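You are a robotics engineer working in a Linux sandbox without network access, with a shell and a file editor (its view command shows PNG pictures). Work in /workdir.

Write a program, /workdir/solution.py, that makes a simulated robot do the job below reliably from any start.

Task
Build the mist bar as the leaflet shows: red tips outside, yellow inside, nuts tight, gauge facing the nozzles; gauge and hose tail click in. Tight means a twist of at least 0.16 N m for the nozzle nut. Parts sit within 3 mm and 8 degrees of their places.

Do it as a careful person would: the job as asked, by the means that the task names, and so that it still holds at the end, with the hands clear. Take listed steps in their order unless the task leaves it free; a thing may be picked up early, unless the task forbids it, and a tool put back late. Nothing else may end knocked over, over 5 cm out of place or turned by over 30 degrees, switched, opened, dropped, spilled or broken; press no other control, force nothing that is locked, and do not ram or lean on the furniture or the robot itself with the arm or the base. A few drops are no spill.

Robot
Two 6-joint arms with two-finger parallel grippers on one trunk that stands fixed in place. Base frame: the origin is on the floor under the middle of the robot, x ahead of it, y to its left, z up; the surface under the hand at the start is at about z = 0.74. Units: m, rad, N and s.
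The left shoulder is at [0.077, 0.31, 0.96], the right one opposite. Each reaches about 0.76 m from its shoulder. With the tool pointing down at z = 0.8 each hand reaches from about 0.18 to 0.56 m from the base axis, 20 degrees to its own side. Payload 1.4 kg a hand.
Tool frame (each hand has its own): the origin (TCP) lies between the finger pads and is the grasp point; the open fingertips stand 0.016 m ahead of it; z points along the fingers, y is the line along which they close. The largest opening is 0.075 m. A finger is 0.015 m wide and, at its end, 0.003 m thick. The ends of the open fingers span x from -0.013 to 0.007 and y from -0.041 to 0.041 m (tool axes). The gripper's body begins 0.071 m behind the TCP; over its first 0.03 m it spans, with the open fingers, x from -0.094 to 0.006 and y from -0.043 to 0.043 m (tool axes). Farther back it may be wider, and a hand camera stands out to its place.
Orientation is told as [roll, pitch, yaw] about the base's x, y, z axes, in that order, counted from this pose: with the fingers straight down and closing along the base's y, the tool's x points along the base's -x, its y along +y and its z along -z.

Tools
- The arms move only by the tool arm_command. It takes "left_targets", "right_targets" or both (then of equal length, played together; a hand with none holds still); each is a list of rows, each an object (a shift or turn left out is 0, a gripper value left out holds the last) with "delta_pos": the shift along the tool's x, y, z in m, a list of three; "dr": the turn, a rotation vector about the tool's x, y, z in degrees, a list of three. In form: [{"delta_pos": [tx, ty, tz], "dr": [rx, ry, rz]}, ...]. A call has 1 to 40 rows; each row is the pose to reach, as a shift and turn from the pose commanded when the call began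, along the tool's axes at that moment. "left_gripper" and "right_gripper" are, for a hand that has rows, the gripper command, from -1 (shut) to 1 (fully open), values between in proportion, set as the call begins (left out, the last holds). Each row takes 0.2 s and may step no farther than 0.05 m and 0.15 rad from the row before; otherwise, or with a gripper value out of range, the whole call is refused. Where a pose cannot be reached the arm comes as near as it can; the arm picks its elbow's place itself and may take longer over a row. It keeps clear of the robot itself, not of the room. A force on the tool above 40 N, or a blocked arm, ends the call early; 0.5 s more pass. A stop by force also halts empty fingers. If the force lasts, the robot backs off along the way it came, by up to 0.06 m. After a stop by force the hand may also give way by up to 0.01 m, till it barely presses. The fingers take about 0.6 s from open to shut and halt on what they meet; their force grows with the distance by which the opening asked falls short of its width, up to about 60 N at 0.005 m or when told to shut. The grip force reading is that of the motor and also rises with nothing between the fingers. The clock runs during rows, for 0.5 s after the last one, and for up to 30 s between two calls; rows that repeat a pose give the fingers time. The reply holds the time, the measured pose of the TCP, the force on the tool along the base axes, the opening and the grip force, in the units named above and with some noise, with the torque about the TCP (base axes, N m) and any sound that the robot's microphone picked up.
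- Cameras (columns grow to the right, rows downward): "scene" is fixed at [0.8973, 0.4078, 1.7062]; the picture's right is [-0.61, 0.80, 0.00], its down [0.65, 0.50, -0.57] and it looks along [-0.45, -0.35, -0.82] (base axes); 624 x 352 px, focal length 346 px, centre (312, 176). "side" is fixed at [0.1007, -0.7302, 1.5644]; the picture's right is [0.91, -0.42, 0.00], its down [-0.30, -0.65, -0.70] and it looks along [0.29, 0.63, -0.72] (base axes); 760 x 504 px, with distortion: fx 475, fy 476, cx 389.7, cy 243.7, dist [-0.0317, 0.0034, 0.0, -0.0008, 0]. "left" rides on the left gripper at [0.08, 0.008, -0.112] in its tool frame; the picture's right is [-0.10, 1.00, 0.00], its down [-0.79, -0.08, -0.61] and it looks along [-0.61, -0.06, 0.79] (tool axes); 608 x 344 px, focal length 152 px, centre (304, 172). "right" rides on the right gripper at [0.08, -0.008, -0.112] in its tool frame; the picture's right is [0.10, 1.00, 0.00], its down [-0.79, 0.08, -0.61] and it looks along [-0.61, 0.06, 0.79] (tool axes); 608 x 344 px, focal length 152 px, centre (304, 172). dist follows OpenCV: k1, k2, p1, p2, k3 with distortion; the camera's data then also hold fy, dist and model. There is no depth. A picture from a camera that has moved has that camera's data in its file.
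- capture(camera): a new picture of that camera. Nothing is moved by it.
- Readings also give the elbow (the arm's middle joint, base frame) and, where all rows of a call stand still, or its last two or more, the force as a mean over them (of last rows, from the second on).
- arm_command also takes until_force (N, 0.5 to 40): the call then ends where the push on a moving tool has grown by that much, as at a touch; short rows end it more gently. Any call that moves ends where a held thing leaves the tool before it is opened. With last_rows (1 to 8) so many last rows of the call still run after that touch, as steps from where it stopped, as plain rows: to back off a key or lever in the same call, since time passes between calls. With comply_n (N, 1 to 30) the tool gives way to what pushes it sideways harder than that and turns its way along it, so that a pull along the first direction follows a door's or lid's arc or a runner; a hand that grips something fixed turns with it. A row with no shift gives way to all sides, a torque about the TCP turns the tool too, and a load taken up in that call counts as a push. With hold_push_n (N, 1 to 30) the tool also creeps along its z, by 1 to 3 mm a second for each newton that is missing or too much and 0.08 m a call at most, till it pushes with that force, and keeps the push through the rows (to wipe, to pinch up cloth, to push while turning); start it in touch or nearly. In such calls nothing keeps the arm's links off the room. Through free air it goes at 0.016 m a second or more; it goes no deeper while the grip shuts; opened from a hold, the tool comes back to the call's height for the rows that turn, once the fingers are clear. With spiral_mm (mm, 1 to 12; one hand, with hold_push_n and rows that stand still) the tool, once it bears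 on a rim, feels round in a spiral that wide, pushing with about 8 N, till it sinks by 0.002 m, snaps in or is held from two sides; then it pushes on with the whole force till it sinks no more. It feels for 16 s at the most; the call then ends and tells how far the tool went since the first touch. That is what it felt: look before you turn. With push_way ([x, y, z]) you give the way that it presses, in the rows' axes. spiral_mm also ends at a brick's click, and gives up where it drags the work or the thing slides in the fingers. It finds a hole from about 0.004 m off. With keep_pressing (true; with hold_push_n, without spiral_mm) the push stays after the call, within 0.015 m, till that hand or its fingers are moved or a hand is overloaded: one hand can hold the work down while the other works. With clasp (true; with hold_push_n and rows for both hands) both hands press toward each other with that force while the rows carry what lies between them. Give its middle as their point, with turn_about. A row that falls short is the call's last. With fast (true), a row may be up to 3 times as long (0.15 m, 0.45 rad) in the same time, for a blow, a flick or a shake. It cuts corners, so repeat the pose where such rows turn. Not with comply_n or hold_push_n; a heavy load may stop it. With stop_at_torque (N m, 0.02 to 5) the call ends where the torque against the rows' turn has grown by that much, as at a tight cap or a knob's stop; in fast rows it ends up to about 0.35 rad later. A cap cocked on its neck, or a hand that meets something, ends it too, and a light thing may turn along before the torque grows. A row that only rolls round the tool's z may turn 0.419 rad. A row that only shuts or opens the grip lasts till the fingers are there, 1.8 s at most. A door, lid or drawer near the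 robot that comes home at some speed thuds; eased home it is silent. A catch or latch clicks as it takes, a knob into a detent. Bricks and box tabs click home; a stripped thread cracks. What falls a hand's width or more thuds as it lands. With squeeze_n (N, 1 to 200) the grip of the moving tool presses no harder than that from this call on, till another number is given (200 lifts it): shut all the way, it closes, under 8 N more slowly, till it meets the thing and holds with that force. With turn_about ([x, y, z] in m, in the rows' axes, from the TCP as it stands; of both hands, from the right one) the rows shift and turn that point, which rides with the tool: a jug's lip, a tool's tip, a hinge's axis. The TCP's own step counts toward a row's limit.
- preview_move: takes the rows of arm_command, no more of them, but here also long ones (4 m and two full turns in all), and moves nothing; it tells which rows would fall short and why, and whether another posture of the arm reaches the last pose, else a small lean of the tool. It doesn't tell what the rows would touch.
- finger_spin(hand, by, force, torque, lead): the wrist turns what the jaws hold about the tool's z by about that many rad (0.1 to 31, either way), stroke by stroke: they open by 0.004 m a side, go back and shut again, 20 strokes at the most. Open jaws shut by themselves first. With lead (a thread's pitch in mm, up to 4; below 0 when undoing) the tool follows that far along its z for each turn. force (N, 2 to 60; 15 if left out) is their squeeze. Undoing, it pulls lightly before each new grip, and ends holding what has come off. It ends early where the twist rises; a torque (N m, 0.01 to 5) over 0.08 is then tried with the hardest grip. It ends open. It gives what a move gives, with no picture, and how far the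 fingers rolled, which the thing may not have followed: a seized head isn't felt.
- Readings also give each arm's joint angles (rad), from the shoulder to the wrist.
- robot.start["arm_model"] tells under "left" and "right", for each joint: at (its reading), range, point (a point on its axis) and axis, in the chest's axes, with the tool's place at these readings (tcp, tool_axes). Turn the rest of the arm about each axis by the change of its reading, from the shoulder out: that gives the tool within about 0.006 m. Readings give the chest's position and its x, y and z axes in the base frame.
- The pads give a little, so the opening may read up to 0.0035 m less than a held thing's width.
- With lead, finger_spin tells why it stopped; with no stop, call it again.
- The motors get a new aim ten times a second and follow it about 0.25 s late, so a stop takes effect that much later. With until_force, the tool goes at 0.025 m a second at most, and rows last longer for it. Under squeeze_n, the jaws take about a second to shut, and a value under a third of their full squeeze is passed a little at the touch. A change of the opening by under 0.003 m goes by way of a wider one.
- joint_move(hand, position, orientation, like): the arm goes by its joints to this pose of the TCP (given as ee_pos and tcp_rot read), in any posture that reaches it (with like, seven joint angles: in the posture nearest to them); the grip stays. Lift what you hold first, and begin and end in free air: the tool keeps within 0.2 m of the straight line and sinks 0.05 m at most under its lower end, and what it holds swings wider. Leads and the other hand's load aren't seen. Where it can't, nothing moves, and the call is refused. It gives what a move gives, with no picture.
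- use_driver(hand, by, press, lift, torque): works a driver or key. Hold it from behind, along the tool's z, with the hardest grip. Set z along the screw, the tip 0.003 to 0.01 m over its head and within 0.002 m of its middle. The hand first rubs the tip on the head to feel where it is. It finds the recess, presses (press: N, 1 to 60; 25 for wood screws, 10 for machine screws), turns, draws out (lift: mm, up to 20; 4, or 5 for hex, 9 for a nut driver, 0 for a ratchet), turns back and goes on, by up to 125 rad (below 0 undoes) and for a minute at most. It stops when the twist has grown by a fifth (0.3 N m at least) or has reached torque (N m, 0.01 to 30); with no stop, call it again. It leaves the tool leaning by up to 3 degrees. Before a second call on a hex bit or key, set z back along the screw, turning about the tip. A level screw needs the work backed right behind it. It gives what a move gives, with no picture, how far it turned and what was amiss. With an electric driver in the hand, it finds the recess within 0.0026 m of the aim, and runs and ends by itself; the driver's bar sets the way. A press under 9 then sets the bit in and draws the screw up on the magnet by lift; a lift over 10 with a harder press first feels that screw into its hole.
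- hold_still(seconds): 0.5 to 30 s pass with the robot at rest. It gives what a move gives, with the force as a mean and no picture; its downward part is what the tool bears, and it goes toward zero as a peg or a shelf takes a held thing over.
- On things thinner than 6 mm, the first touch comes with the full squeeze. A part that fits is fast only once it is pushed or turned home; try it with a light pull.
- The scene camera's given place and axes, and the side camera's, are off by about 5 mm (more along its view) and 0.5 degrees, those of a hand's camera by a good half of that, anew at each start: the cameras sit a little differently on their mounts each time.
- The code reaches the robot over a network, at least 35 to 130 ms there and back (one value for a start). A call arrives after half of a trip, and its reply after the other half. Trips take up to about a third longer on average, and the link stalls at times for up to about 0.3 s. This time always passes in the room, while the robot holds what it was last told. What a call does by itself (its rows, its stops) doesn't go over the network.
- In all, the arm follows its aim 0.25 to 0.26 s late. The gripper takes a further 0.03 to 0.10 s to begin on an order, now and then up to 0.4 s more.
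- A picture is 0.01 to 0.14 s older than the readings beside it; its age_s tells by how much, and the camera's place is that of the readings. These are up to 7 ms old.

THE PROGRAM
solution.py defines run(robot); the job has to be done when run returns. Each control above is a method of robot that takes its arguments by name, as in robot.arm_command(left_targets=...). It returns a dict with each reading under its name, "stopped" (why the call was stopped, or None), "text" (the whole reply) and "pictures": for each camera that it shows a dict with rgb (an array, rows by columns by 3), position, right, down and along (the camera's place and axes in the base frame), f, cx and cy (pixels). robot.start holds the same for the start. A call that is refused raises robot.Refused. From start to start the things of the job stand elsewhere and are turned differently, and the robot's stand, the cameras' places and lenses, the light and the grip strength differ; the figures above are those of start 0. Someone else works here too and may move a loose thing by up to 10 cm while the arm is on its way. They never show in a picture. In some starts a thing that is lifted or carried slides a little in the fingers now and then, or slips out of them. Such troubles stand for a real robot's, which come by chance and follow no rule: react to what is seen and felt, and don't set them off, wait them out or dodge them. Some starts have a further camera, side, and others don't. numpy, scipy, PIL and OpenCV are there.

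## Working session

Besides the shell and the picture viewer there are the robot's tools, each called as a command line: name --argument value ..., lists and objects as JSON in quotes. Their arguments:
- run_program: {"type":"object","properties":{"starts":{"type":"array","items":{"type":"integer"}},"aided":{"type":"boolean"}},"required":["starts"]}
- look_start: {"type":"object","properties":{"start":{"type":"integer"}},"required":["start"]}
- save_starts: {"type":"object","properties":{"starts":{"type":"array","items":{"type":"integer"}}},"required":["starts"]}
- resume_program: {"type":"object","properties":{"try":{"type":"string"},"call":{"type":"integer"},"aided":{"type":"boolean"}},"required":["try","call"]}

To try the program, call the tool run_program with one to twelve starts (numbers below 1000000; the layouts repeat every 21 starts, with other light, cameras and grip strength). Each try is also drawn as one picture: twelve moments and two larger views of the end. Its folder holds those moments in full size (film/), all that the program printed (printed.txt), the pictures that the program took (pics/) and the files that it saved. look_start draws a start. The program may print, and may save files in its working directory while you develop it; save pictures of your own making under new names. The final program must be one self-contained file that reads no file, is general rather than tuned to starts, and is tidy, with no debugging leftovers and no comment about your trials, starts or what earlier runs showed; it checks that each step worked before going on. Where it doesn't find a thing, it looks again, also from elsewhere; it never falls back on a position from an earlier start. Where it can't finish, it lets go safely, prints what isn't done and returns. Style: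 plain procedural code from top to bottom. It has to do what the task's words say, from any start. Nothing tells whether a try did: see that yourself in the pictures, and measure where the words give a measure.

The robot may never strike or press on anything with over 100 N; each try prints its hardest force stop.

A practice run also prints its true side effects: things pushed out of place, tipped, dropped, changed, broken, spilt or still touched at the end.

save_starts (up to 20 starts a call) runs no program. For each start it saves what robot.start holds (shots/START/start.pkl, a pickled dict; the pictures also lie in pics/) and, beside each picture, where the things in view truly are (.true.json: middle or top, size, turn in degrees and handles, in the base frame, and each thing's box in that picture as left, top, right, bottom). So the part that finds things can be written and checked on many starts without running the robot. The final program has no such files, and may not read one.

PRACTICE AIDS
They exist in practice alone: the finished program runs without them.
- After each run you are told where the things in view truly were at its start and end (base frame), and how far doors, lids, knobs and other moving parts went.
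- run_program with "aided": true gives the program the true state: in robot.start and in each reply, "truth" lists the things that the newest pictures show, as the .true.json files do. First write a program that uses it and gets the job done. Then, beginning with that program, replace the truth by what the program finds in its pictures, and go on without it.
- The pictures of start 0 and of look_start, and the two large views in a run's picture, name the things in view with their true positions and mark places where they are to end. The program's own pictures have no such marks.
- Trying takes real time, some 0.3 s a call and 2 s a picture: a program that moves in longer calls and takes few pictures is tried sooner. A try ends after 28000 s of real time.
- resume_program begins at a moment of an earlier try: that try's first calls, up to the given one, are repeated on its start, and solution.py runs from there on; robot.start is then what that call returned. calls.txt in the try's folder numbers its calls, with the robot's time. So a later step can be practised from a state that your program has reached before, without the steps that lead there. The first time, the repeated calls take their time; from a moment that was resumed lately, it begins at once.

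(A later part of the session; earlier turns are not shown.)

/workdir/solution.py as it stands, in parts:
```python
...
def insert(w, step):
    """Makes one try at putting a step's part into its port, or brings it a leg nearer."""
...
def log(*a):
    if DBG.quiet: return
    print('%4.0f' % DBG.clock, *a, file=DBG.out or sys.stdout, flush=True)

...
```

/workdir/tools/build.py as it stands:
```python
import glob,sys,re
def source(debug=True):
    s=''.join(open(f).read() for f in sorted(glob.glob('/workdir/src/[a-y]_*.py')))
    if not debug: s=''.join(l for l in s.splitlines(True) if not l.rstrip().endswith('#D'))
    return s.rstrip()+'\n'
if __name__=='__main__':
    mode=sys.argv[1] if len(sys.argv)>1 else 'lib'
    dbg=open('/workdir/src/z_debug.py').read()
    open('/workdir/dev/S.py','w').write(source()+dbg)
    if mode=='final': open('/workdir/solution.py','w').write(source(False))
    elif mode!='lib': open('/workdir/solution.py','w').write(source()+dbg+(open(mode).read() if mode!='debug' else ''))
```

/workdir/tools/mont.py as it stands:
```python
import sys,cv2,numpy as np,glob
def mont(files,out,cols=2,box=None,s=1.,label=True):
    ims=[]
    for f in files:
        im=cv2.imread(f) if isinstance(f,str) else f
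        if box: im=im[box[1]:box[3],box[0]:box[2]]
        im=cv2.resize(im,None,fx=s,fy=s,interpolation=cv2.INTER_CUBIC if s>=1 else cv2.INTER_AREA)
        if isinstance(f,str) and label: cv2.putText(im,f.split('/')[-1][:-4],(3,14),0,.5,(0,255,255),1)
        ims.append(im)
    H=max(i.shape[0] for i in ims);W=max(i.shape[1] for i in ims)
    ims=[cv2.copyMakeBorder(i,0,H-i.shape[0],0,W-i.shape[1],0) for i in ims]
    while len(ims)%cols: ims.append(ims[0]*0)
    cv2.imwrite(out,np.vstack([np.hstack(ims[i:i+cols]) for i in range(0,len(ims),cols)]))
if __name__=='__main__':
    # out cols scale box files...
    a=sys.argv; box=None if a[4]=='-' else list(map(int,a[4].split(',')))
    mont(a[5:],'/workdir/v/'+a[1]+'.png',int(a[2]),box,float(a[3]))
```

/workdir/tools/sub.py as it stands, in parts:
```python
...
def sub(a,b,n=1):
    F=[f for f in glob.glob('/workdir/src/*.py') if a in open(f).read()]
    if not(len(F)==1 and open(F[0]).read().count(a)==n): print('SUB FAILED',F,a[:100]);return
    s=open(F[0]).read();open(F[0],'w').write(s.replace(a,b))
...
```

```bash
cd /workdir && cat src/g_plan.py
```

```text
# ---------------------------------------------------------------- looking closely

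WATCH = ([(swing, .27, .22, .08) for swing in (.7, .25, -.25, -.75)]
         + [(swing, .45, .19, .38) for swing in (-.7, -.3, .1, .55)])


def viewpoints(w, hand, target, heights, backs):
    """Reachable tool poses that show a point clear of the fingers, and the camera's places."""
    turned, tilt, height, back, aside = (axis.ravel() for axis in np.meshgrid(
        np.arange(-1.25, 1.3, .25), np.arange(.05, 1.1, .2), heights, backs, (-.07, 0, .07)))
    heading = bearing(hand, target) + turned
    poses = (frame(target) @ turn("z", heading) @ pinch(np.c_[-back, aside, height], 0, tilt))
    cameras = poses @ w.arm[hand].mount
    x, y, z = apply_all(inv(cameras), target[None])[:, 0].T
    good = ((leeway(joints_for(w, hand, poses)) > .06) & (np.abs(x) < 1.1 * z)
            & (y > -.85 * z) & (y < -.25 * z))
    return poses[good], cameras[good, :3, 3]


def look_from_best(w, hand, poses, worth, search=False):
    """Takes a picture from the worthiest of the poses that has room."""
    solids, shape = obstacles(w), hand_shape(w, hand, w.arm[hand].gap)
    for some in np.array_split(poses[np.argsort(-worth)], len(poses) // 40 + 1):
        roomy = some[clearance(some, shape, solids) > .02]
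        if len(roomy):
            travel(w, hand, roomy[0])
            break
    return look(w, hand, search)


def study_manifold(w, hand, count):
    """Calibrates an arm by looking at the manifold in postures that differ widely."""
    views = []
    for _ in range(count):
        target = apply(manifold_pose(w.x), [0, 0, .05])
        poses, eyes = viewpoints(w, hand, target, (.08, .13), (0, .05, .1))
        q = joints_for(w, hand, poses) * [2, 1, 1, 1, 1, .5]
        novelty = np.min([norm(q - v.q * [2, 1, 1, 1, 1, .5]) for v in views or [w.arm[hand]]], 0)
        views.append(look_from_best(w, hand, poses, novelty - 8 * norm(eyes - target), True))
    return views


def survey(w):
    """Looks over the whole table with all cameras and finds what is on it."""
    views = []
    for hand in HANDS:
        for swing, *posture in WATCH:
            travel(w, hand, watch_pose(hand, swing + .2 * np.sin(2 * w.surveys), *posture), .01)
            views.append(look(w, hand, True))
        calibrate_fingers(w, views[-len(WATCH):])
        park(w, hand)
    views += [look(w, camera, True) for camera in w.fixed]
    w.surveys += 1
    if all(view.manifold is None for view in views):
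        return
    wanted = [kind for step, (kind, _) in enumerate(STEPS) if step not in w.fitted]
    for closer in (True, False):
        for view in views:
            view.pose = camera_pose(w.x, view)
        find_furniture(w, views)
        find_parts(w, views, wanted)
        note_parts(w)  #D
        if not closer or w.calibrated and len(w.parts) == len(wanted):
            break
        for hand in HANDS[::-1]:
            views += study_manifold(w, hand, 3 if w.calibrated else 7)
        w.calibrated = True


def dial_side(views, T):
    """Positive if the gauge at T shows its dial toward its -y, negative if toward its +y."""
    steps = np.stack(np.meshgrid(*[np.linspace(-.019, .019, 39)] * 2), -1)
    evidence = 0
    for view in views:
        eye = apply(inv(T), view.pose[:3, 3]) - [0, 0, .054]
        facing = -eye[1] / norm(eye)
        face = apply(T, steps @ [[1, 0, 0], [0, 0, 1]] + [0, -.011 * np.sign(facing), .054])
        usable = in_sight(view, face) & (norm(steps) < .017)
        if abs(facing) > .35 and usable.sum() > 500:
            light = np.log(sample(view.tones, pixels(view, apply(inv(view.pose), face)))[..., 0] + 8)
            ink = (cv2.morphologyEx(light, cv2.MORPH_BLACKHAT, np.ones((9, 9))))[usable]
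            log("   dial", view.index, round(facing, 2), np.percentile(ink, [50, 90, 98]).round(3))  #D
            evidence += facing * np.clip(np.percentile(ink, 98) / .15 - 1, -1, 1)
    return evidence


def refine(w, part, views, sigma, widths):
    """Fits a part afresh near where it is believed to be; False if it is seen to be gone."""
    for view in views:
        view.pose = camera_pose(w.x, view)
    spec, others = KINDS[part.kind], screens(w, views, mark(part), part)
    wobble = .001 if part.upright else 25 * sigma
    if part.upright:
        yaw = np.arctan2(part.T[1, 0], part.T[0, 0])
        part.T = frame(mark(part)) @ turn("z", yaw) @ up(-spec.mark)
    doubt = doubt_at(inv(part.T) @ frame(mark(part)), [sigma] * 3, wobble, wobble, 25 * sigma)
    found = fit(views, spec.body, part.T, doubt, widths, others)
    share = overlap(views[-1:], part.kind, found.T, others)
    log("   refine", part.kind, "%.2f %.2f" % (found.score, share), ((found.T - part.T)[:3, 3] * 1e3).round(1))  #D
    there = share + found.score > .5
    if there:
        part.T = found.T
    return there or hidden(w, part, views[-1].pose[:3, 3])


def hidden(w, part, eyes):
    """From which of the places something else hides a part."""
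    sights = (eyes - mark(part)).reshape(-1, 3)
    return (entry(obstacles(w, part), mark(part), sights) < 1).any(0).reshape(eyes.shape[:-1])


def look_at(w, hand, part, views):
    """Adds a close view of a part, from a side that the views so far lack."""
    gauge = part.kind == "gauge"
    target = apply(part.T, [0, 0, .04]) if gauge else mark(part)
    poses, eyes = viewpoints(w, hand, target, (.045, .07, .1), (-.02, .02, .06, .11, .16))
    reach = norm(eyes - target)
    way = (eyes - target) / reach[:, None]
    worth = -6 * np.maximum(reach, .13) + .6 * np.minimum(way[:, 2], .65) - hidden(w, part, eyes)
    worth -= .1 * norm(joints_for(w, hand, poses) - w.arm[hand].q)
    before = np.array([view.pose[:3, 3] for view in views] or [BASE[hand] + [0, 0, .2]]) - target
    worth += np.minimum(norm(way[:, None] - before / norm(before)[:, None]).min(1), .8 if views else .4)
    worth += gauge * np.minimum(np.abs(way @ part.T[:3, 1]), .65) * 2
    views.append(look_from_best(w, hand, poses, worth))
    for view in views:
        view.pose = camera_pose(w.x, view)


def inspect(w, hand, part):
    """Measures a part from close by, from two or more sides; False if it is not there."""
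    views = []
    look_at(w, hand, part, views)
    while len(views) < 5:
        look_at(w, hand, part, views)
        found = locate(w, part.kind, views, mark(part), part)
        log("   locate", part.kind, "%.2f %.2f %.2f" % (found.merit, found.score, found.overlap), round(np.degrees(lean(found.T))), versus(w, found))  #D
        if found.overlap > .35:
            part.T, part.upright, part.views = found.T, found.upright, views
            side = dial_side(views, part.T) if part.kind == "gauge" else 1
            part.T = part.T @ turn("z", np.pi * (side < 0))
            if found.merit > 1.3 - .1 * len(views) and (abs(side) > .2 or len(views) == 5):
                return True
        elif len(views) > 2:
            break
    return False


# ---------------------------------------------------------------- planning grasps

TILTS = np.radians(np.r_[-65:40:5, 40:76:2, 80:101:5])
AWKWARD = (np.maximum(TILTS - .35, 0) / .55) ** 2 + (np.minimum(TILTS - .2, 0) / .7) ** 2


def grasps(kind, slant=0):
    """Tool poses in a part's frame, by side and tilt.

    Slanted grasps are shallower and reach farther; the part turns square as the fingers shut."""
    count, axis, short = (4, "x", .013) if kind == "gauge" else (36, "z", .0025)
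    sides = np.linspace(0, 2 * np.pi, count, endpoint=False)
    return (pinch([0, 0, KINDS[kind].hold], sides[:, None], TILTS) @ up(-short * bool(slant))
            @ about([0, 0, PINCH], turn(axis, slant)))


def width_of(kind, grasp):
    """How wide a part is between the fingers of the tool at the pose grasp in its frame."""
    return KINDS[kind].widths[-1 if abs(grasp[0, 1]) > .8 else 0]


def opening_for(kind, width):
    return min(width + (.028 if kind == "gauge" else .016), .075)


def off_surface(poses, level, gap):
    """The poses, raised as far as keeps the open fingertips above a level."""
    lowest = apply_all(poses, np.vstack([finger(side, gap)[:4] for side in (-1, 1)]))[..., 2].min(-1)
    return up(np.maximum(level + .0005 - lowest, 0)) @ poses


def level_under(w, kind, T):
    """The height of the surface under a part, corrected by where the part is seen to rest."""
    level = surface(w, apply(T, [0, 0, KINDS[kind].hold]))
    return level + np.clip(underside(kind, T) - level, -.002, .002)


def effort(w, hand, poses, gap, solids):
    """A cost for each tool pose: low with room and reach to spare, inf without."""
    q, above = joints_for(w, hand, poses), up(.035) @ poses
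    slack = np.minimum(leeway(q), leeway(joints_for(w, hand, above)))
    shape, cost = hand_shape(w, hand, gap, load=False), np.full(slack.shape, np.inf)
    ok = (slack > .015) & (apply_all(poses, shape[-1:, :3])[..., 0, 2] > TABLE)
    tips, body = shape[shape[:, 2] > -.01], shape[shape[:, 2] <= -.01]
    near = clearance(poses[ok], tips, solids)
    room = clearance(np.stack([poses[ok], above[ok]]), body, solids).min(0)
    cost[ok] = np.where((room > 0) & (near > -.003), 3 * np.exp(-near / .002) + 3 * np.exp(-room / .005)
                        + 2 * np.exp(-slack[ok] / .15) + .2 * (q[ok][:, 4:] ** 2).sum(1), np.inf)
    return cost


def efforts(w, part, T, slant=0):
    """The cost of each grasp of a part at the pose T, by hand, side and tilt."""
    widths, solids, poses = KINDS[part.kind].widths, obstacles(w, part), T @ grasps(part.kind, slant)
    cost, askew = np.full((2,) + poses.shape[:2], np.inf), poses[..., 2, 1] ** 2
    for (i, hand), (k, width) in itertools.product(enumerate(HANDS), enumerate(widths[:1 if slant else 2])):
        gap = opening_for(part.kind, width)
        lifted = off_surface(poses, level_under(w, part.kind, T), gap)
        lift = (lifted - poses)[..., 2, 3]
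        some = ((lift < .008) & (askew < .25 + .4 * abs(slant))
                & (np.arange(len(poses)) % len(widths) == k)[:, None])
        cost[i, some] = (400 * lift + 20 * askew)[some] + effort(w, hand, lifted[some], gap, solids)
    return cost


def first_efforts(w, part):
    """The cost of each grasp of a part where it is, and the slant that goes with it."""
    slants, tables = np.array([0, -.2, .2, -.35, .35, -.5, .5, -.65, .65, -.8, .8, -.9, .9]), []
    for slant in slants:
        poses, cost = part.T @ grasps(part.kind, slant), efforts(w, part, part.T, slant)
        for i, hand in enumerate(HANDS):
            cost[i] += 2 * hidden(w, part, (poses @ w.arm[hand].mount)[..., :3, 3])
        for hand, T in part.troubles:
            unlike = norm(norm(poses[..., :3, :3] - T[:3, :3]))
            cost[HANDS.index(hand)] += 1.5 * np.exp(-(unlike / .5) ** 2)
        tables.append(cost + 2 * bool(slant) + 6 * abs(slant))
        if tables[0].min() < 4:
            break
    return np.min(tables, 0), slants[np.argmin(tables, 0)]


def free_spots(w, part):
    """Open places on the table or a board, handy for one arm or for both."""
    room, points = w.table, GRID + [0, 0, .012]
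    for solid in obstacles(w, part):
        if any(np.allclose(solid.T, board.T) for board in w.boards):
            edge = (np.abs(apply(inv(solid.T), points)) - solid.half)[..., :2].max(-1)
            room = np.minimum(room, 2 * np.abs(edge))
        else:
            room = np.minimum(room, distance(solid, points) * (1.6 if solid.T[2, 3] < TABLE + .015
                                                               and not solid.colour else 1))
    room = np.where(room > .045, np.minimum(room, .08), -np.inf)
    left, right = (norm((GRID - BASE[hand])[..., :2]) for hand in HANDS)
    return [GRID[cell] for reach, count in ((left, 2), (right, 2), (np.maximum(left, right), 4))
            for cell in peaks(room - .3 * np.abs(reach - .4) - .03 * norm(GRID - mark(part)), .07, -1, count)]


def route(w, part, seat):
    """The first leg of the easiest way to a seat: a hand, its grasp, and a stopover if any."""
    first, slants = first_efforts(w, part)
    if not np.isfinite(first).any():
        return None
    stops, tables = [part.T, None], [first, efforts(w, part, manifold_pose(w.x) @ seat) + AWKWARD]
    gauge, yaws = part.kind == "gauge", np.arange(12) * np.pi / 6
    standing = [(yaw, 0) for yaw in (yaws if gauge else [0])]
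    toll = 7 if gauge else 4
    for ways, enough in (([], toll + 2), (standing, 2 * toll + 7),
                         ([(yaw, KINDS[part.kind].lying) for yaw in yaws], np.inf)):
        for spot, way in itertools.product(free_spots(w, part) if ways else [], ways):
            stops.append(resting(w, part.kind, spot, *way))
            tables.append(efforts(w, part, stops[-1]) + toll / 2)
        costs = np.array([t if gauge else t.min(1, keepdims=True) for t in tables])
        legs = np.array([(c + costs).min((1, 2, 3)) for c in costs])
        rest = np.where(np.arange(len(stops)) == 1, 0, np.inf)
        for _ in range(3):
            rest[2:] = (legs + rest).min(1)[2:]
        if (legs[0] + rest).min() < first.min() + enough:
            stop = np.argmin(legs[0] + rest)
            best = np.unravel_index(np.argmin(first + costs[stop]), first.shape)
            log("   route", part.kind, HANDS[best[0]], "tilt", round(np.degrees(TILTS[best[2]])), "cost %.1f %.1f" % (first[best], (legs[0] + rest).min()), "slant", slants[best], "" if stop == 1 else "VIA %s %d" % (stops[stop][:3, 3].round(3), np.degrees(lean(stops[stop]))))  #D
            return Record(hand=HANDS[best[0]], grasp=grasps(part.kind, slants[best])[best[1:]], stop=stops[stop])
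    return None
```

```bash
cd /workdir && cat src/h_hand.py
```

```text
# ---------------------------------------------------------------- handling parts

SQUEEZE = 50
FIRM_TWIST = .27                                    # N m, well beyond what counts as tight


def in_fingers(kind, grasp):
    """Where a part comes to sit when the fingers shut on it: centred, and square to them."""
    hold, across = KINDS[kind].hold, grasp[1, :3] * [1, 1, 0]
    if kind == "gauge":
        across[int(abs(across[0]) > .8)] = 0
    square = grasp[:3, :3] @ across
    turned = Rotation.align_vectors([[0, 1, 0]], [square / norm(square)])[0].as_matrix()
    return frame(apply(grasp, [0, 0, hold]) * [1, 0, 1], turned @ grasp[:3, :3]) @ up(-hold)


def headroom(part, T, gap):
    """How far the tool must rise from the pose T for its fingertips to clear a part."""
    top = corners(placed(part.T, KINDS[part.kind].body))[:, 2].max()
    return (off_surface(T, top + .008, gap) - T)[2, 3]


def holds(w, hand):
    arm = w.arm[hand]
    return arm.part is not None and arm.gap > .003


def let_go(w, hand, opening):
    """Eases the arm, opens the fingers and draws them straight up."""
    arm = w.arm[hand]
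    command(w, hand, list(np.linspace(arm.aim, arm.q, 4)[1:]))
    grip(w, hand, opening)
    arm.part = None
    rise(w, hand, .035, step=.006)


def take(w, hand, part, grasp):
    """Brings the fingers round a part by sight, and grips it; False if that fails."""
    arm, width = w.arm[hand], width_of(part.kind, grasp)
    part.opening = opening_for(part.kind, width)
    goal = off_surface(part.T @ grasp, level_under(w, part.kind, part.T), part.opening)
    hover = headroom(part, goal, part.opening)
    travel(w, hand, up(hover) @ goal, part.opening)
    view = look(w, hand)
    there = refine(w, part, part.views + [view], .004, (3, 1.8, 1))
    for attempt in range(4):
        there = there and refine(w, part, [view], .001, (2.5, 1.5, .8))
        goal = off_surface(part.T @ grasp, level_under(w, part.kind, part.T), part.opening)
        miss = (goal - tool(w, hand))[:3, 3]
        log("   take", attempt, (miss * 1e3).round(1), versus(w, part))  #D
        if not there or norm(miss) < .005 or attempt == 3:
            break
        follow(w, hand, vertical(w, hand, goal, -miss[2], .001, .004), exact=True)
        view = look(w, hand)
    there = there and nudge(w, hand, [0, 0, PINCH], apply(goal, [0, 0, PINCH])) < .004
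    for squeeze in (6, SQUEEZE):
        part.grasp = part.taken = in_fingers(part.kind, inv(tool(w, hand)) @ part.T)
        there = there and abs(grip(w, hand, 0, 5, squeeze_n=squeeze) - width) < .0025
        log("   gap", arm.gap, w.reply[hand + "_finger_force"], (apply(inv(part.taken), [0, 0, PINCH]) * 1e3).round(1))  #D
    if there:
        arm.part = part
    else:
        grip(w, hand, part.opening)
        rise(w, hand, hover)
    return there


def regard(w, hand, search=False):
    """Takes a picture and measures in it how the held part sits in the fingers."""
    part, view = w.arm[hand].part, look(w, hand, search)
    views, T = [within(view, view.bare)], tool(w, hand)
    others = screens(w, views, apply(T, [0, 0, .03]))
    sight = inv(part.taken) @ up(PINCH) @ turn("y", -.58)
    firm, slid = (fit(views, KINDS[part.kind].body, T @ part.taken,
                      doubt_at(sight, move, .0005, move / 2, .01, swing, .01), widths, others)
                  for move, swing, widths in ((.0014, .012, (3, 1.8, 1, .7)), (.003, .15, (4, 3, 1.8, 1, .7))))
    log("   held %.2f %.2f %.2f" % (firm.score, slid.score, overlap(views, part.kind, firm.T, others)), *[(unshift(inv(T @ part.taken @ sight) @ f.T @ sight) * 1e3).round(1)[[0, 1, 2, 4]] for f in (firm, slid)], w.arm[hand].gap, "SLID" * int(slid.score > firm.score + .1), versus(w, part, firm.T))  #D
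    part.grasp = inv(T) @ firm.T
    if slid.score > firm.score + .1:
        part.grasp = part.taken = inv(T) @ slid.T
    return view


def bring(w, hand, places, height):
    """Carries the held part to a height over the handiest of the places; returns its index."""
    part = w.arm[hand].part
    poses = places @ inv(part.grasp)
    levels = np.array([surface(w, point) for point in places[:, :3, 3]])
    cost = effort(w, hand, off_surface(poses, levels, part.opening), part.opening, obstacles(w))
    cost += 20 * poses[:, 2, 1] ** 2 + 2 * (1 - places[:, 2, 2]) + norm((poses - tool(w, hand))[:, :3, 3])
    best = np.argmin(cost)
    log("   bring cost %.1f" % cost[best])  #D
    for _ in range(3 if np.isfinite(cost[best]) else 0):
        if holds(w, hand) and travel(w, hand, up(height) @ poses[best]) and holds(w, hand):
            return best
    return None


def spins(kind):
    """The turns about its own axis that make no difference to a part."""
    return turn("z", np.arange(1 if kind == "gauge" else 48) * np.pi / 24)


def set_down(w, hand, places):
    """Puts the held part down at one of the places; False if it cannot be brought there."""
    part = w.arm[hand].part
    if bring(w, hand, places, .02) is None:
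        return False
    regard(w, hand)
    best, height = bring(w, hand, places, .012), .012
    if best is None:
        return False
    part.T, part.upright = places[best], lean(places[best]) < .1
    goal = part.T @ inv(part.grasp)
    for aim in np.arange(-.003, -.014, -.002):
        moved = follow(w, hand, vertical(w, hand, goal, height, aim, .0025))
        height = (tool(w, hand) - goal)[2, 3]
        log("   lower", round(aim * 1e3, 1), round(height * 1e3, 1))  #D
        if not moved or height > aim + .003:
            break
    let_go(w, hand, part.opening)
    w.parts.append(part)
    log("   set down", versus(w, part))  #D
    return True


def put_aside(w, hand):
    """Frees a hand: what it holds goes to an open place, standing if the grasp allows."""
    part = w.arm[hand].part
    ways = itertools.product(np.arange(8) * np.pi / 4, (0, KINDS[part.kind].lying))
    places = np.vstack([resting(w, part.kind, spot, *way) @ spins(part.kind)[::3]
                        for way, spot in itertools.product(ways, free_spots(w, part))])
    if not any(set_down(w, hand, places) for _ in range(2)):
        log("   LOST", part.kind, w.arm[hand].gap)  #D
        let_go(w, hand, part.opening)


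def push(w, hand, force):
    """Bears straight down on the held part, so that it may slide; returns how far it sank."""
    arm, T = w.arm[hand], tool(w, hand)
    wrench = -force * np.r_[T[2, :3], np.cross(arm.part.grasp[:3, 3], T[2, :3])]
    arm.load = arm.aim - arm.q
    follow(w, hand, vertical(w, hand, T, 0, -.001, .002), exact=True,
           load=jacobian(hand, arm.q).T @ wrench / STIFFNESS)
    log("     push", force, ((tool(w, hand) - T)[:3, 3] * 1e3).round(1), w.heard)  #D
    return (T - tool(w, hand))[2, 3]


def foot_over(w, hand, seat):
    """Where the held part's foot is seen, from its seat; None if the part is gone."""
    if not holds(w, hand):
        return None
    view = regard(w, hand, True)
    manifold = manifold_pose(w.x) if view.manifold is None else view.manifold
    return (tool(w, hand) @ w.arm[hand].part.grasp - manifold @ seat)[:3, 3]


def hover(w, hand, seat, aim):
    """Brings the held part's foot, upright, to a place just over its seat; False if it cannot."""
    arm, part = w.arm[hand], w.arm[hand].part
    for _ in range(4):
        held, port = tool(w, hand) @ part.grasp, manifold_pose(w.x) @ seat
        if arm.adrift or lean(held) > .07 or norm((held - port)[:3, 3] - aim) > .01:
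            if bring(w, hand, port @ spins(part.kind), aim[2] + .004) is None:
                return False
        foot = foot_over(w, hand, seat)
        if foot is None:
            return False
        log("   dip aim", (aim * 1e3).round(1), "foot", (foot * 1e3).round(1), seated(w, part.kind, seat))  #D
        held = tool(w, hand) @ part.grasp
        if lean(held) < .07 and norm(foot - aim) < .01:
            nudge(w, hand, part.grasp[:3, 3], held[:3, 3] + aim - foot)
            return True
    return False


def feel_in(w, hand, seat):
    """Dips the held part at its port till it enters; False if it does not.

    One camera leaves the part's place uncertain, most of all along the line of sight.  A
    cloud of possible errors is weighed by how deep each dip went, and tells where to dip next."""
    arm, part, random = w.arm[hand], w.arm[hand].part, np.random.default_rng(0)
    spec, top = KINDS[part.kind], max(KINDS[part.kind].rims) + .003
    regard(w, hand)
    if bring(w, hand, manifold_pose(w.x) @ seat @ spins(part.kind), top + .006) is None:
        return False
    sight = tool(w, hand)[:3, :3] @ (part.grasp - arm.mount)[:3, 3]
    errors = random.standard_t(4, (1500, 5)) @ np.vstack(
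        [.0011 * sight / norm(sight), .0008 * sight / norm(sight) * [1, 1, 0], .0004 * np.eye(3)])
    close = np.exp(-(norm(errors[:, None, :2] - errors[:, :2]) / spec.play) ** 2)
    weights, enough = np.ones(len(errors)), min(.0028, (min(spec.rims) - spec.rest) / 2)
    for dip in range(12):
        if not hover(w, hand, seat, np.r_[-errors[np.argmax(close @ weights), :2], top]):
            break
        slope = tool(w, hand)[2, :3] @ jacobian(hand, arm.q)[:3, 1]
        inch(w, hand, -.006 / slope * np.eye(6)[1])
        if len(spec.rims) > 1:
            follow(w, hand, vertical(w, hand, tool(w, hand), 0, -np.ptp(spec.rims), .002))
        for force in (2, 3.5):
            push(w, hand, force)
        foot = foot_over(w, hand, seat)
        if foot is None:
            break
        fits = .02 + .96 / (1 + (norm((foot + errors)[:, :2]) / spec.play) ** 6)
        depth = min(spec.rims) - foot[2] - errors[:, 2]
        sunk = 1 / (1 + np.exp(np.minimum((enough - depth) / .0004, 50)))
        log("       foot", dip, (foot * 1e3).round(1), "in %.2f" % np.average(sunk, weights=weights), seated(w, part.kind, seat))  #D
        if np.average(sunk, weights=weights) > .6 and norm(foot[:2]) < .007:
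            return True
        weights *= (1 - .7 * fits) * (1.1 - sunk)
        rise(w, hand, max(top + .001 - foot[2], .003), step=.003)
    rise(w, hand, .03)
    return False


def press_home(w, hand):
    """Pushes the held part down, harder and harder, until it clicks."""
    force = 3
    for _ in range(20):
        if "snap" in w.heard or force > 20 or w.arm[hand].adrift:
            break
        if push(w, hand, force) < .001:
            force += 3
    return "snap" in w.heard


def is_seated(w, hand, kind, seat):
    """Checks from two sides or more that a part is at its seat."""
    part, views = Record(kind=kind), [look(w, hand, True)]
    for _ in range(3):
        part.T = manifold_pose(w.x) @ seat
        look_at(w, hand, part, views)
        port = manifold_pose(w.x) @ seat
        for view in views:
            if view.manifold is not None:
                view.pose = manifold_pose(w.x) @ view.on_manifold
        others = screens(w, views, mark(part))
        found = fit(views, KINDS[kind].body, port, spread(.002, .002, .003, .08, .08, .1), (3, 1.8, .8), others)
        off, share = unshift(inv(port) @ found.T), overlap(views, kind, found.T, others)
        log("   seated? %.2f %.2f" % (found.score, share), (off * 1e3).round(1), seated(w, kind, seat))  #D
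        if share + found.score > .75 and norm(off[:3]) < .002 and norm(off[3:]) < .13:
            return True
    return False


def widest_stroke(w, seat):
    """The hand and the tool poses for the longest clockwise stroke at a nut."""
    point, best = apply(manifold_pose(w.x) @ seat, [0, 0, .016]), (-np.inf, None, None)
    solids = [s for s in obstacles(w) if norm((s.T[:3, 3] - point)[:2]) > .002]
    for hand, tilt in itertools.product(HANDS, np.radians(np.arange(10, 71, 5))):
        poses = pinch(point, bearing(hand, point) - np.radians(np.arange(-70, 71, 7)), tilt) @ up(.004)
        good = effort(w, hand, poses, opening_for("nut", .028), solids) < 3.2
        for usable, group in itertools.groupby(range(len(poses)), good.__getitem__):
            arc = poses[list(group)]
            worth = len(arc) - 7 * abs(tilt - .35) - norm(point - BASE[hand])
            if usable and len(arc) > 2 and worth > best[0]:
                best = worth, hand, arc
    log("   stroke", best[1], len(best[2]), round(180 - np.degrees(lean(best[2][0]))))  #D
    return best[1:]


def stroke(w, hand, path, twists, rows):
    """Grips a nut and turns it along a path, so many rows at a time; True once it is tight.

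    twists gathers the torque readings; their median is the joints' own friction."""
    grip(w, hand, 0, 4, squeeze_n=SQUEEZE)
    strain, rest = np.zeros(1), path[1:]
    while rest and abs(w.arm[hand].gap - .028) < .002:
        count = 1 if strain[-1] > .1 else rows
        moved, rest = follow(w, hand, rest[:count]), rest[count:]
        twists.append(w.reply[hand + "_torque"][2])
        strain = np.array(twists[-6:]) - np.median(twists + [.07] * 8)
        log("     twist", len(rest), twists[-1], w.arm[hand].gap, w.reply[hand + "_ft_force"], w.heard)  #D
        if not moved:
            break
        if strain[-1] > FIRM_TWIST or (strain > .15).sum() == 6:
            return True
    return False


def tighten(w, seat):
    """Screws a nut down stroke by stroke, until it is home and has taken a firm twist."""
    twists, wide = [], opening_for("nut", .028)
    for _ in range(10):
        (hand, arc), planned = widest_stroke(w, seat), manifold_pose(w.x)
        if hand is None:
            break
        travel(w, hand, up(.035) @ arc[0], wide)
        if look(w, hand, True).manifold is None or np.abs(manifold_pose(w.x) - planned).max() > .01:
            study_manifold(w, hand, 1)
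            continue
        arc = manifold_pose(w.x) @ inv(planned) @ arc
        approach = vertical(w, hand, arc[0], .035, .003, .006)
        for _ in range(4):
            path = within_limits(w, hand, up(.003 - min(w.turned, 19) * .00024) @ arc)
            follow(w, hand, approach + path[:1], exact=True)
            before = tool(w, hand)
            tight = stroke(w, hand, path, twists, 3 if w.turned + .122 * len(path) > 16.5 else len(path))
            w.turned -= unshift(tool(w, hand) @ inv(before))[5]
            log("   turned", round(np.degrees(w.turned)), tight)  #D
            if tight or w.arm[hand].adrift or abs(w.arm[hand].gap - .028) > .002:
                break
            grip(w, hand, wide, 2)
            approach = path[:0:-1]
        let_go(w, hand, wide)
        if tight and is_seated(w, hand, "nut", seat):
            return True
    return False
```

```bash
cd /workdir && cat src/y_run.py src/z_debug.py
```

```text
# ---------------------------------------------------------------- the job

def begin(robot):
    """The program's picture of the world, before it has looked round."""
    w = Record(robot=robot, x=np.zeros(51), furniture=[], parts=[], mirages=[], fitted={},
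               busy=None, heard="", turned=None, surveys=0, calibrated=False,
               P=spread(ARM_DOUBT, ARM_DOUBT, CAMERA_DOUBT, CAMERA_DOUBT, PLACE_DOUBT),
               fixed=[c for c in ("scene", "side") if c in robot.start["pictures"]],
               arm={hand: Record(trail=np.array([-FRICTION, FRICTION]), part=None, adrift=True, load=0)
                    for hand in HANDS})
    w.x[SLOT["manifold"]] = -5                      # out of the way until it has been seen
    read(w, robot.start)
    for hand, arm in w.arm.items():
        arm.aim = arm.q
        arm.mount = inv(arm.told) @ develop(hand, robot.start["pictures"][hand]).told
    return w


def candidates(w, step):
    """The loose parts that may go to a step's seat; left parts are best for left seats."""
    kind = STEPS[step][0]
    seats = sorted((s for s in range(len(STEPS)) if STEPS[s][0] == kind and s not in w.fitted),
                   key=lambda s: (manifold_pose(w.x) @ STEPS[s][1])[1, 3])
    parts = sorted((p for p in w.parts if p.kind == kind), key=lambda p: mark(p)[1])
    port = (manifold_pose(w.x) @ STEPS[step][1])[:2, 3]
    costs = [abs(i - seats.index(step)) + .6 * len(p.troubles) - 9 * (norm(mark(p)[:2] - port) < .03)
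             for i, p in enumerate(parts)]
    return [parts[i] for i in np.argsort(costs)]


def pick_up(w, part, seat):
    """Inspects a part, plans its way to a seat and lifts it; returns the plan, or None."""
    seen_by = []
    while True:
        plan = route(w, part, seat)
        hand = plan.hand if plan else min(HANDS, key=lambda h: norm(mark(part) - BASE[h]))
        if seen_by[-1:] == [hand] or len(seen_by) > 2:
            break
        seen_by.append(hand)
        if not inspect(w, hand, part):
            log("   GONE", part.kind, mark(part))  #D
            w.mirages.append((part.kind, mark(part)))
            survey(w)
            return None
    if plan is None or not take(w, hand, part, plan.grasp):
        log("   NOT TAKEN", plan is None)  #D
        part.troubles.append((hand, part.T @ plan.grasp if plan else part.T))
        return None
    w.parts = [p for p in w.parts if p is not part]
    rise(w, hand, .025, step=.007)
    return plan


def insert(w, step):
    """Makes one try at putting a step's part into its port, or brings it a leg nearer."""
    (kind, seat), parts = STEPS[step], candidates(w, step)
    if not parts:
        w.mirages = w.mirages[w.surveys % 2:]
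        survey(w)
        return False
    part = parts[0]
    plan = pick_up(w, part, seat)
    if plan is None:
        return False
    hand, w.heard = plan.hand, ""
    if plan.stop is not None and set_down(w, hand, plan.stop @ spins(kind)):
        return False
    entered = holds(w, hand) and feel_in(w, hand, seat)
    if holds(w, hand) and not entered:
        put_aside(w, hand)
        return False
    if entered and kind in ("hose tail", "gauge"):
        press_home(w, hand)
    let_go(w, hand, part.opening)
    if is_seated(w, hand, kind, seat @ up(KINDS[kind].rest)):
        return True
    log("   NOT SEATED")  #D
    part.T, part.upright = manifold_pose(w.x) @ seat @ up(min(KINDS[kind].rims)), False
    if entered and inspect(w, hand, part):
        w.parts.append(part)
    else:
        survey(w)
    return False


def work_on(w, step):
    """Makes one try at a step of the leaflet, and notes it as fitted once that is checked."""
    kind, seat = STEPS[step]
    log("STEP", step, kind, "call", DBG.n); checkpoint(w)  #D
    if w.turned is None and insert(w, step):
        w.turned = 0
    if w.turned is not None and (kind != "nut" or tighten(w, seat)):
        w.fitted[step], w.turned = (kind, seat), None


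def run(robot):
    robot = Spy(robot)  #D
    w = begin(robot)
    restore(w)  #D
    for hand in HANDS:
        park(w, hand)
    for step in range(len(STEPS)):
        for _ in range(12):
            if step not in w.fitted:
                work_on(w, step)
        if step not in w.fitted:
            print("Not done:", ", ".join(kind for kind, _ in STEPS[step:]))
            break
    for hand in HANDS:
        park(w, hand)


# ======================================================== debugging only
import pickle, time, traceback, sys
np.set_printoptions(precision=4, suppress=True, linewidth=200)
DBG = Record(views=[], calls=[], follows=[], truth=[], clock=0., t0=time.time(), out=None, quiet=False, name='', tl=[], n=0, points={}, cap=2300, begun=0, progress=0, step=-1)
TRUE_NAMES = {'nozzle strainer': 'strainer', 'red spray tip': 'red tip', 'yellow spray tip': 'yellow tip', 'nozzle nut': 'nut', 'hose tail': 'hose tail', 'pressure gauge': 'gauge'}
HALF = {'strainer': .0155, 'red tip': .009, 'yellow tip': .009, 'nut': .011, 'hose tail': .028, 'gauge': .0395}

def log(*a):
    if DBG.quiet: return
    print('%4.0f' % DBG.clock, *a, file=DBG.out or sys.stdout, flush=True)

class Spy:
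    def __init__(s, robot):
        s.robot = robot; s.start = robot.start; s.Refused = robot.Refused
        if s.start.get('clock', 1) > 0:
            s.start = dict(robot.hold_still(seconds=.5)); s.start['pictures'] = {h: robot.capture(camera=h)['pictures'][h] for h in HANDS}
        DBG.truth = robot.start.get('truth') or []; DBG.out = open('out.txt', 'w'); DBG.t0 = time.time(); DBG.begun = DBG.progress = robot.start.get('clock', 0)
    def __getattr__(s, name):
        def call(**k):
            DBG.n += 1
            if DBG.clock - DBG.begun > DBG.cap or DBG.clock - DBG.progress > 600: raise TimeoutError
            r = getattr(s.robot, name)(**k)
            DBG.truth = r.get('truth') or DBG.truth; DBG.clock = r.get('clock', DBG.clock)
            return r
        return call

def note_call(w, hand, options):
    r = w.reply
    ex = {k: v for k, v in r.items() if not k.startswith(('left_', 'right_', 'chest', 'text', 'truth', 'pictures', 'clock', 'stop')) and 'allow a turn' not in k}
    if ex or r['stopped']: log('   !', hand, r['stopped'], ex, r[hand + '_ft_force'])
    DBG.calls.append(dict(hand=hand, aim=w.arm[hand].aim, q=w.arm[hand].q, clock=r['clock'], F=r[hand + '_ft_force'], M=r[hand + '_torque'], gap=w.arm[hand].gap))

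def note_follow(w, hand, path, lead, way, learn):
    DBG.follows.append(dict(hand=hand, path=np.array(path), lead=lead, way=way, learn=learn, q=w.arm[hand].q, clock=DBG.clock))

def note_view(w, view):
    view.index = len(DBG.views)
    d = {k: v for k, v in vars(view).items() if k not in ('rgb', 'tones', 'maps', 'free', 'bare')}
    d.update(png=cv2.imencode('.png', view.rgb)[1], free=np.packbits(view.free > .5), bare=np.packbits(view.bare > .5), truth=DBG.truth, clock=DBG.clock, x=w.x.copy(), P=w.P.astype(np.float32), name=sys._getframe(2).f_code.co_name, fitted=dict(w.fitted), parts=[(p.kind, p.T) for p in w.parts], furniture=w.furniture)
    if view.camera in HANDS:
        a = w.arm[view.camera]; d.update(aim=a.aim, gap=a.gap, held=(a.part.kind, a.part.grasp) if a.part else None)
    DBG.views.append(d)

def checkpoint(w):
    if len(w.fitted) > DBG.step: DBG.step, DBG.progress = len(w.fitted), max(DBG.clock, DBG.begun)
    d = {k: v for k, v in vars(w).items() if k not in ('robot', 'reply')}
    d['parts'] = [Record(**{k: v for k, v in vars(p).items() if k != 'views'}) for p in w.parts]
    DBG.points[DBG.n] = pickle.dumps(d)

def restore(w):
    import os
    if w.robot.start.get('clock', 1) > 0:
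        run, n = open('/workdir/dev/resume.txt').read().split()
        vars(w).update(pickle.loads(pickle.load(open('/workdir/runs/%s/dbg.pkl' % run, 'rb'))['points'][int(n)]))
        for arm in w.arm.values(): arm.adrift = True
    DBG.w = w

def dump():
    pickle.dump(dict(views=DBG.views, calls=DBG.calls, follows=DBG.follows, points=DBG.points), open('dbg.pkl', 'wb'))
    print('sim %.0f s, real %.0f s, cpu %.0f s, %d views, %d calls' % (DBG.clock, time.time() - DBG.t0, time.process_time(), len(DBG.views), len(DBG.calls)))

def true_near(w, kind, point):
    m = [t for t in DBG.truth if 'manif' in t['name']]
    if m: DBG.man = m[0]
    m = getattr(DBG, 'man', None)
    T = [t for t in DBG.truth if TRUE_NAMES.get(t['name']) == kind]
    if not m or not T: return None
    off = np.r_[w.x[48:50] - m['centre'][:2], 0]
    t = min(T, key=lambda t: norm(t['centre'] + off - point))
    return dict(t, c=t['centre'] + off, rel=apply(inv(manifold_pose(w.x)), t['centre'] + off), m=m)

def versus(w, part, T=None):
    c = apply(part.T if T is None else T, [0, 0, HALF[part.kind]]); t = true_near(w, part.kind, c)
    return 'err %s tilt %s yaw %s' % (((c - t['c']) * 1e3).round(1), t['tilt'], t['yaw']) if t else ''

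def seated(w, kind, seat):
    c = apply(seat, [0, 0, HALF[kind]]); t = true_near(w, kind, apply(manifold_pose(w.x), c))
    return 'TRUE %s tilt %s yaw %s man %s %s' % (((t['rel'] - c) * 1e3).round(1), t['tilt'], t['yaw'], t['m']['centre'][:2], t['m']['yaw']) if t else ''

def note_parts(w):
    log('parts', len(w.parts), ' '.join('%s%.1f@%.3f,%.3f/%d' % (p.kind[0], p.merit, *mark(p)[:2], np.degrees(lean(p.T))) for p in w.parts))

def run(robot, job=run):
    try: job(robot)
    except TimeoutError: print('TIMEOUT')
    except Exception: traceback.print_exc(file=sys.stdout)
    print('fitted', len(DBG.w.fitted)); dump()
```

```bash
cd /workdir && cat tools/sub.py tools/g tools/pv.py tools/lib.py && python - <<'E'
import sys; sys.path.insert(0,'tools')
from sub import *
sub('''    log("   stroke", best[1], len(best[2])''','''    if best[1]: log("   stroke", best[1], len(best[2])''')
E
python tools/build.py debug; wc -l solution.py
```

```text
import glob,re
def sub(a,b,n=1):
    F=[f for f in glob.glob('/workdir/src/*.py') if a in open(f).read()]
    if not(len(F)==1 and open(F[0]).read().count(a)==n): print('SUB FAILED',F,a[:100]);return
    s=open(F[0]).read();open(F[0],'w').write(s.replace(a,b))
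def _pat(name): return re.compile(r'^def %s\(.*?(?=\n\n\n\S|\n*\Z)'%name,re.S|re.M)
def redef(text,after=None):
    """replace top-level functions by name; new ones go after the one before"""
    for body in re.split(r'\n(?=def )','\n'+text.strip('\n'))[1:]:
        name=re.match(r'def (\w+)',body)[1];body=body.rstrip('\n')
        for n in (name,after):
            F=[f for f in glob.glob('/workdir/src/*.py') if _pat(n).search(open(f).read())]
            if F:
                s=open(F[0]).read();open(F[0],'w').write(_pat(n).sub(lambda m:body if n==name else m[0]+'\n\n\n'+body,s,1));break
        else: print('REDEF FAILED',name)
        after=name
def drop(name):
    for f in glob.glob('/workdir/src/*.py'):
        s=open(f).read();m=_pat(name).search(s)
        if m: open(f,'w').write(s[:m.start()]+s[m.end():].lstrip('\n'))
#!/bin/bash
# g RUN t0 t1 pattern
awk -v a=$2 -v b=$3 '$1>=a && $1<=b' /workdir/runs/$1/out.txt | grep -E "${4:-.}" | grep -v -E "${5:- cal }" | sed 's/  */ /g; s/\[ /[/g; s/ \]/]/g; s/ man \[.*//' | cut -c1-${W:-150}
# pv.py RUN t0 t1 [names] : crops round the pinch point
from lib import *
run,t0,t1=sys.argv[1],float(sys.argv[2]),float(sys.argv[3]);names=sys.argv[4].split(',') if len(sys.argv)>4 else None
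D=load(run);ims=[];V=D['views'];R=int(os.environ.get('R',42));size=int(os.environ.get('SIZE',250))
for i,d in enumerate(V):
    if not t0<=d['clock']<=t1 or names and d['name'] not in names or d['camera'] not in HANDS: continue
    v=thaw(d);T=tool_pose(v.x,v.camera,v.q);u=pixels(v,apply(inv(v.pose)@T,[0,0,PINCH])).astype(int)
    box=(max(0,u[0]-R),max(0,u[1]-R),min(608,u[0]+R),min(344,u[1]+R))
    h=V[i+1]['held'] if i+1<len(V) and d['held'] and V[i+1].get('held') else d['held']
    ims.append(draw(v,placed(T@h[1],KINDS[h[0]].body) if h else MANIFOLD[:1],size,dots=bool(h) and 'NODOT' not in os.environ,text='%d %d %s'%(i,d['clock'],d['name'][:6]),box=box))
import shutil
if os.path.exists('v/a.png'): os.remove('v/a.png')
print(len(ims));mont(ims[::int(os.environ.get('EVERY',1))][:24],'v/a.png',int(os.environ.get('COLS',6)))
import os; os.environ["OPENBLAS_NUM_THREADS"]="1"
import sys,json,glob,pickle,time; sys.path.insert(0,'/workdir/dev'); sys.path.insert(0,'/workdir/tools')
import S
from S import *
from mont import mont
np.set_printoptions(precision=4,suppress=True,linewidth=190)
NAMES={'nozzle strainer':'strainer','red spray tip':'red tip','yellow spray tip':'yellow tip','nozzle nut':'nut','hose tail':'hose tail','pressure gauge':'gauge'}
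HALF={'strainer':.0155,'red tip':.009,'yellow tip':.009,'nut':.011,'hose tail':.028,'gauge':.0395}
def truth(s):
    T={}
    for f in glob.glob(f'/workdir/shots/{s}/pics/*.true.json'):
        for t in json.load(open(f))['things']: T[(t['name'],tuple(t['centre']))]=t
    return list(T.values())
def start(s): return pickle.load(open(f'/workdir/shots/{s}/start.pkl','rb'))
def draw(view,solids,size=300,pad=10,dots=True,text='',box=None):
    uv=outline(within(view,getattr(view,"bare",view.free)),solids,[])[1];H,W=view.rgb.shape[:2]
    al=pixels(view,apply(inv(view.pose),corners(solids)))
    x0,y0,x1,y1=box or (*np.clip(al.min(0)-pad,0,[W-9,H-9]).astype(int),*np.clip(al.max(0)+pad,9,[W,H]).astype(int))
    s=min(size/(x1-x0),size/(y1-y0))
    im=cv2.resize(view.rgb[y0:y1,x0:x1,::-1],None,fx=s,fy=s,interpolation=cv2.INTER_CUBIC)
    for u in uv if dots else (): cv2.circle(im,tuple((((u-[x0,y0]+.5)*s-.5)*8).round().astype(int).tolist()),8,(255,0,255),-1,cv2.LINE_AA,3)
    cv2.putText(im,text,(3,13),0,.45,(0,255,255),1)
    return im
def thaw(d):
    d=d if len(d["x"])==51 else dict(d,x=np.zeros(51))
    rgb=cv2.imdecode(d['png'],1);sm=cv2.GaussianBlur(rgb.astype(np.float32),(0,0),.6)
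    un=lambda b:np.unpackbits(b)[:rgb.size//3].reshape(rgb.shape[:2]).astype(np.float32)
    v=Record(**{**d,'free':un(d['free']),'bare':un(d['bare'])},rgb=rgb,tones=sm@OPPONENT.T,maps=colour_maps(sm));v.pose=camera_pose(v.x,v);return v
def load(run): return pickle.load(open(f'/workdir/runs/{run}/dbg.pkl','rb'))
def world(s=0):
    return begin(Record(start=start(s%21)))
def surveyed(run,n=18):
    D=load(run);w=world();V=[thaw(d) for d in D['views'][:n]];q=DBG.quiet;DBG.quiet=True
    for v in V: calibrate(w,v,True)
    for v in V: v.pose=camera_pose(w.x,v)
    DBG.quiet=q;T={(t['name'],tuple(t['centre'])):t for v in V for t in v.truth}.values()
    m=[t for t in T if 'manif' in t['name']][0]
    A=manifold_pose(w.x)@inv(frame([*m['centre'][:2],TABLE])@turn('z',np.radians(m['yaw'])))
    return w,V,[dict(t,c=apply(A,t['centre']),T=A@frame(t['centre'])@turn('z',np.radians(t['yaw']))) for t in T]
cv2.setNumThreads(1)
1811 solution.py
```

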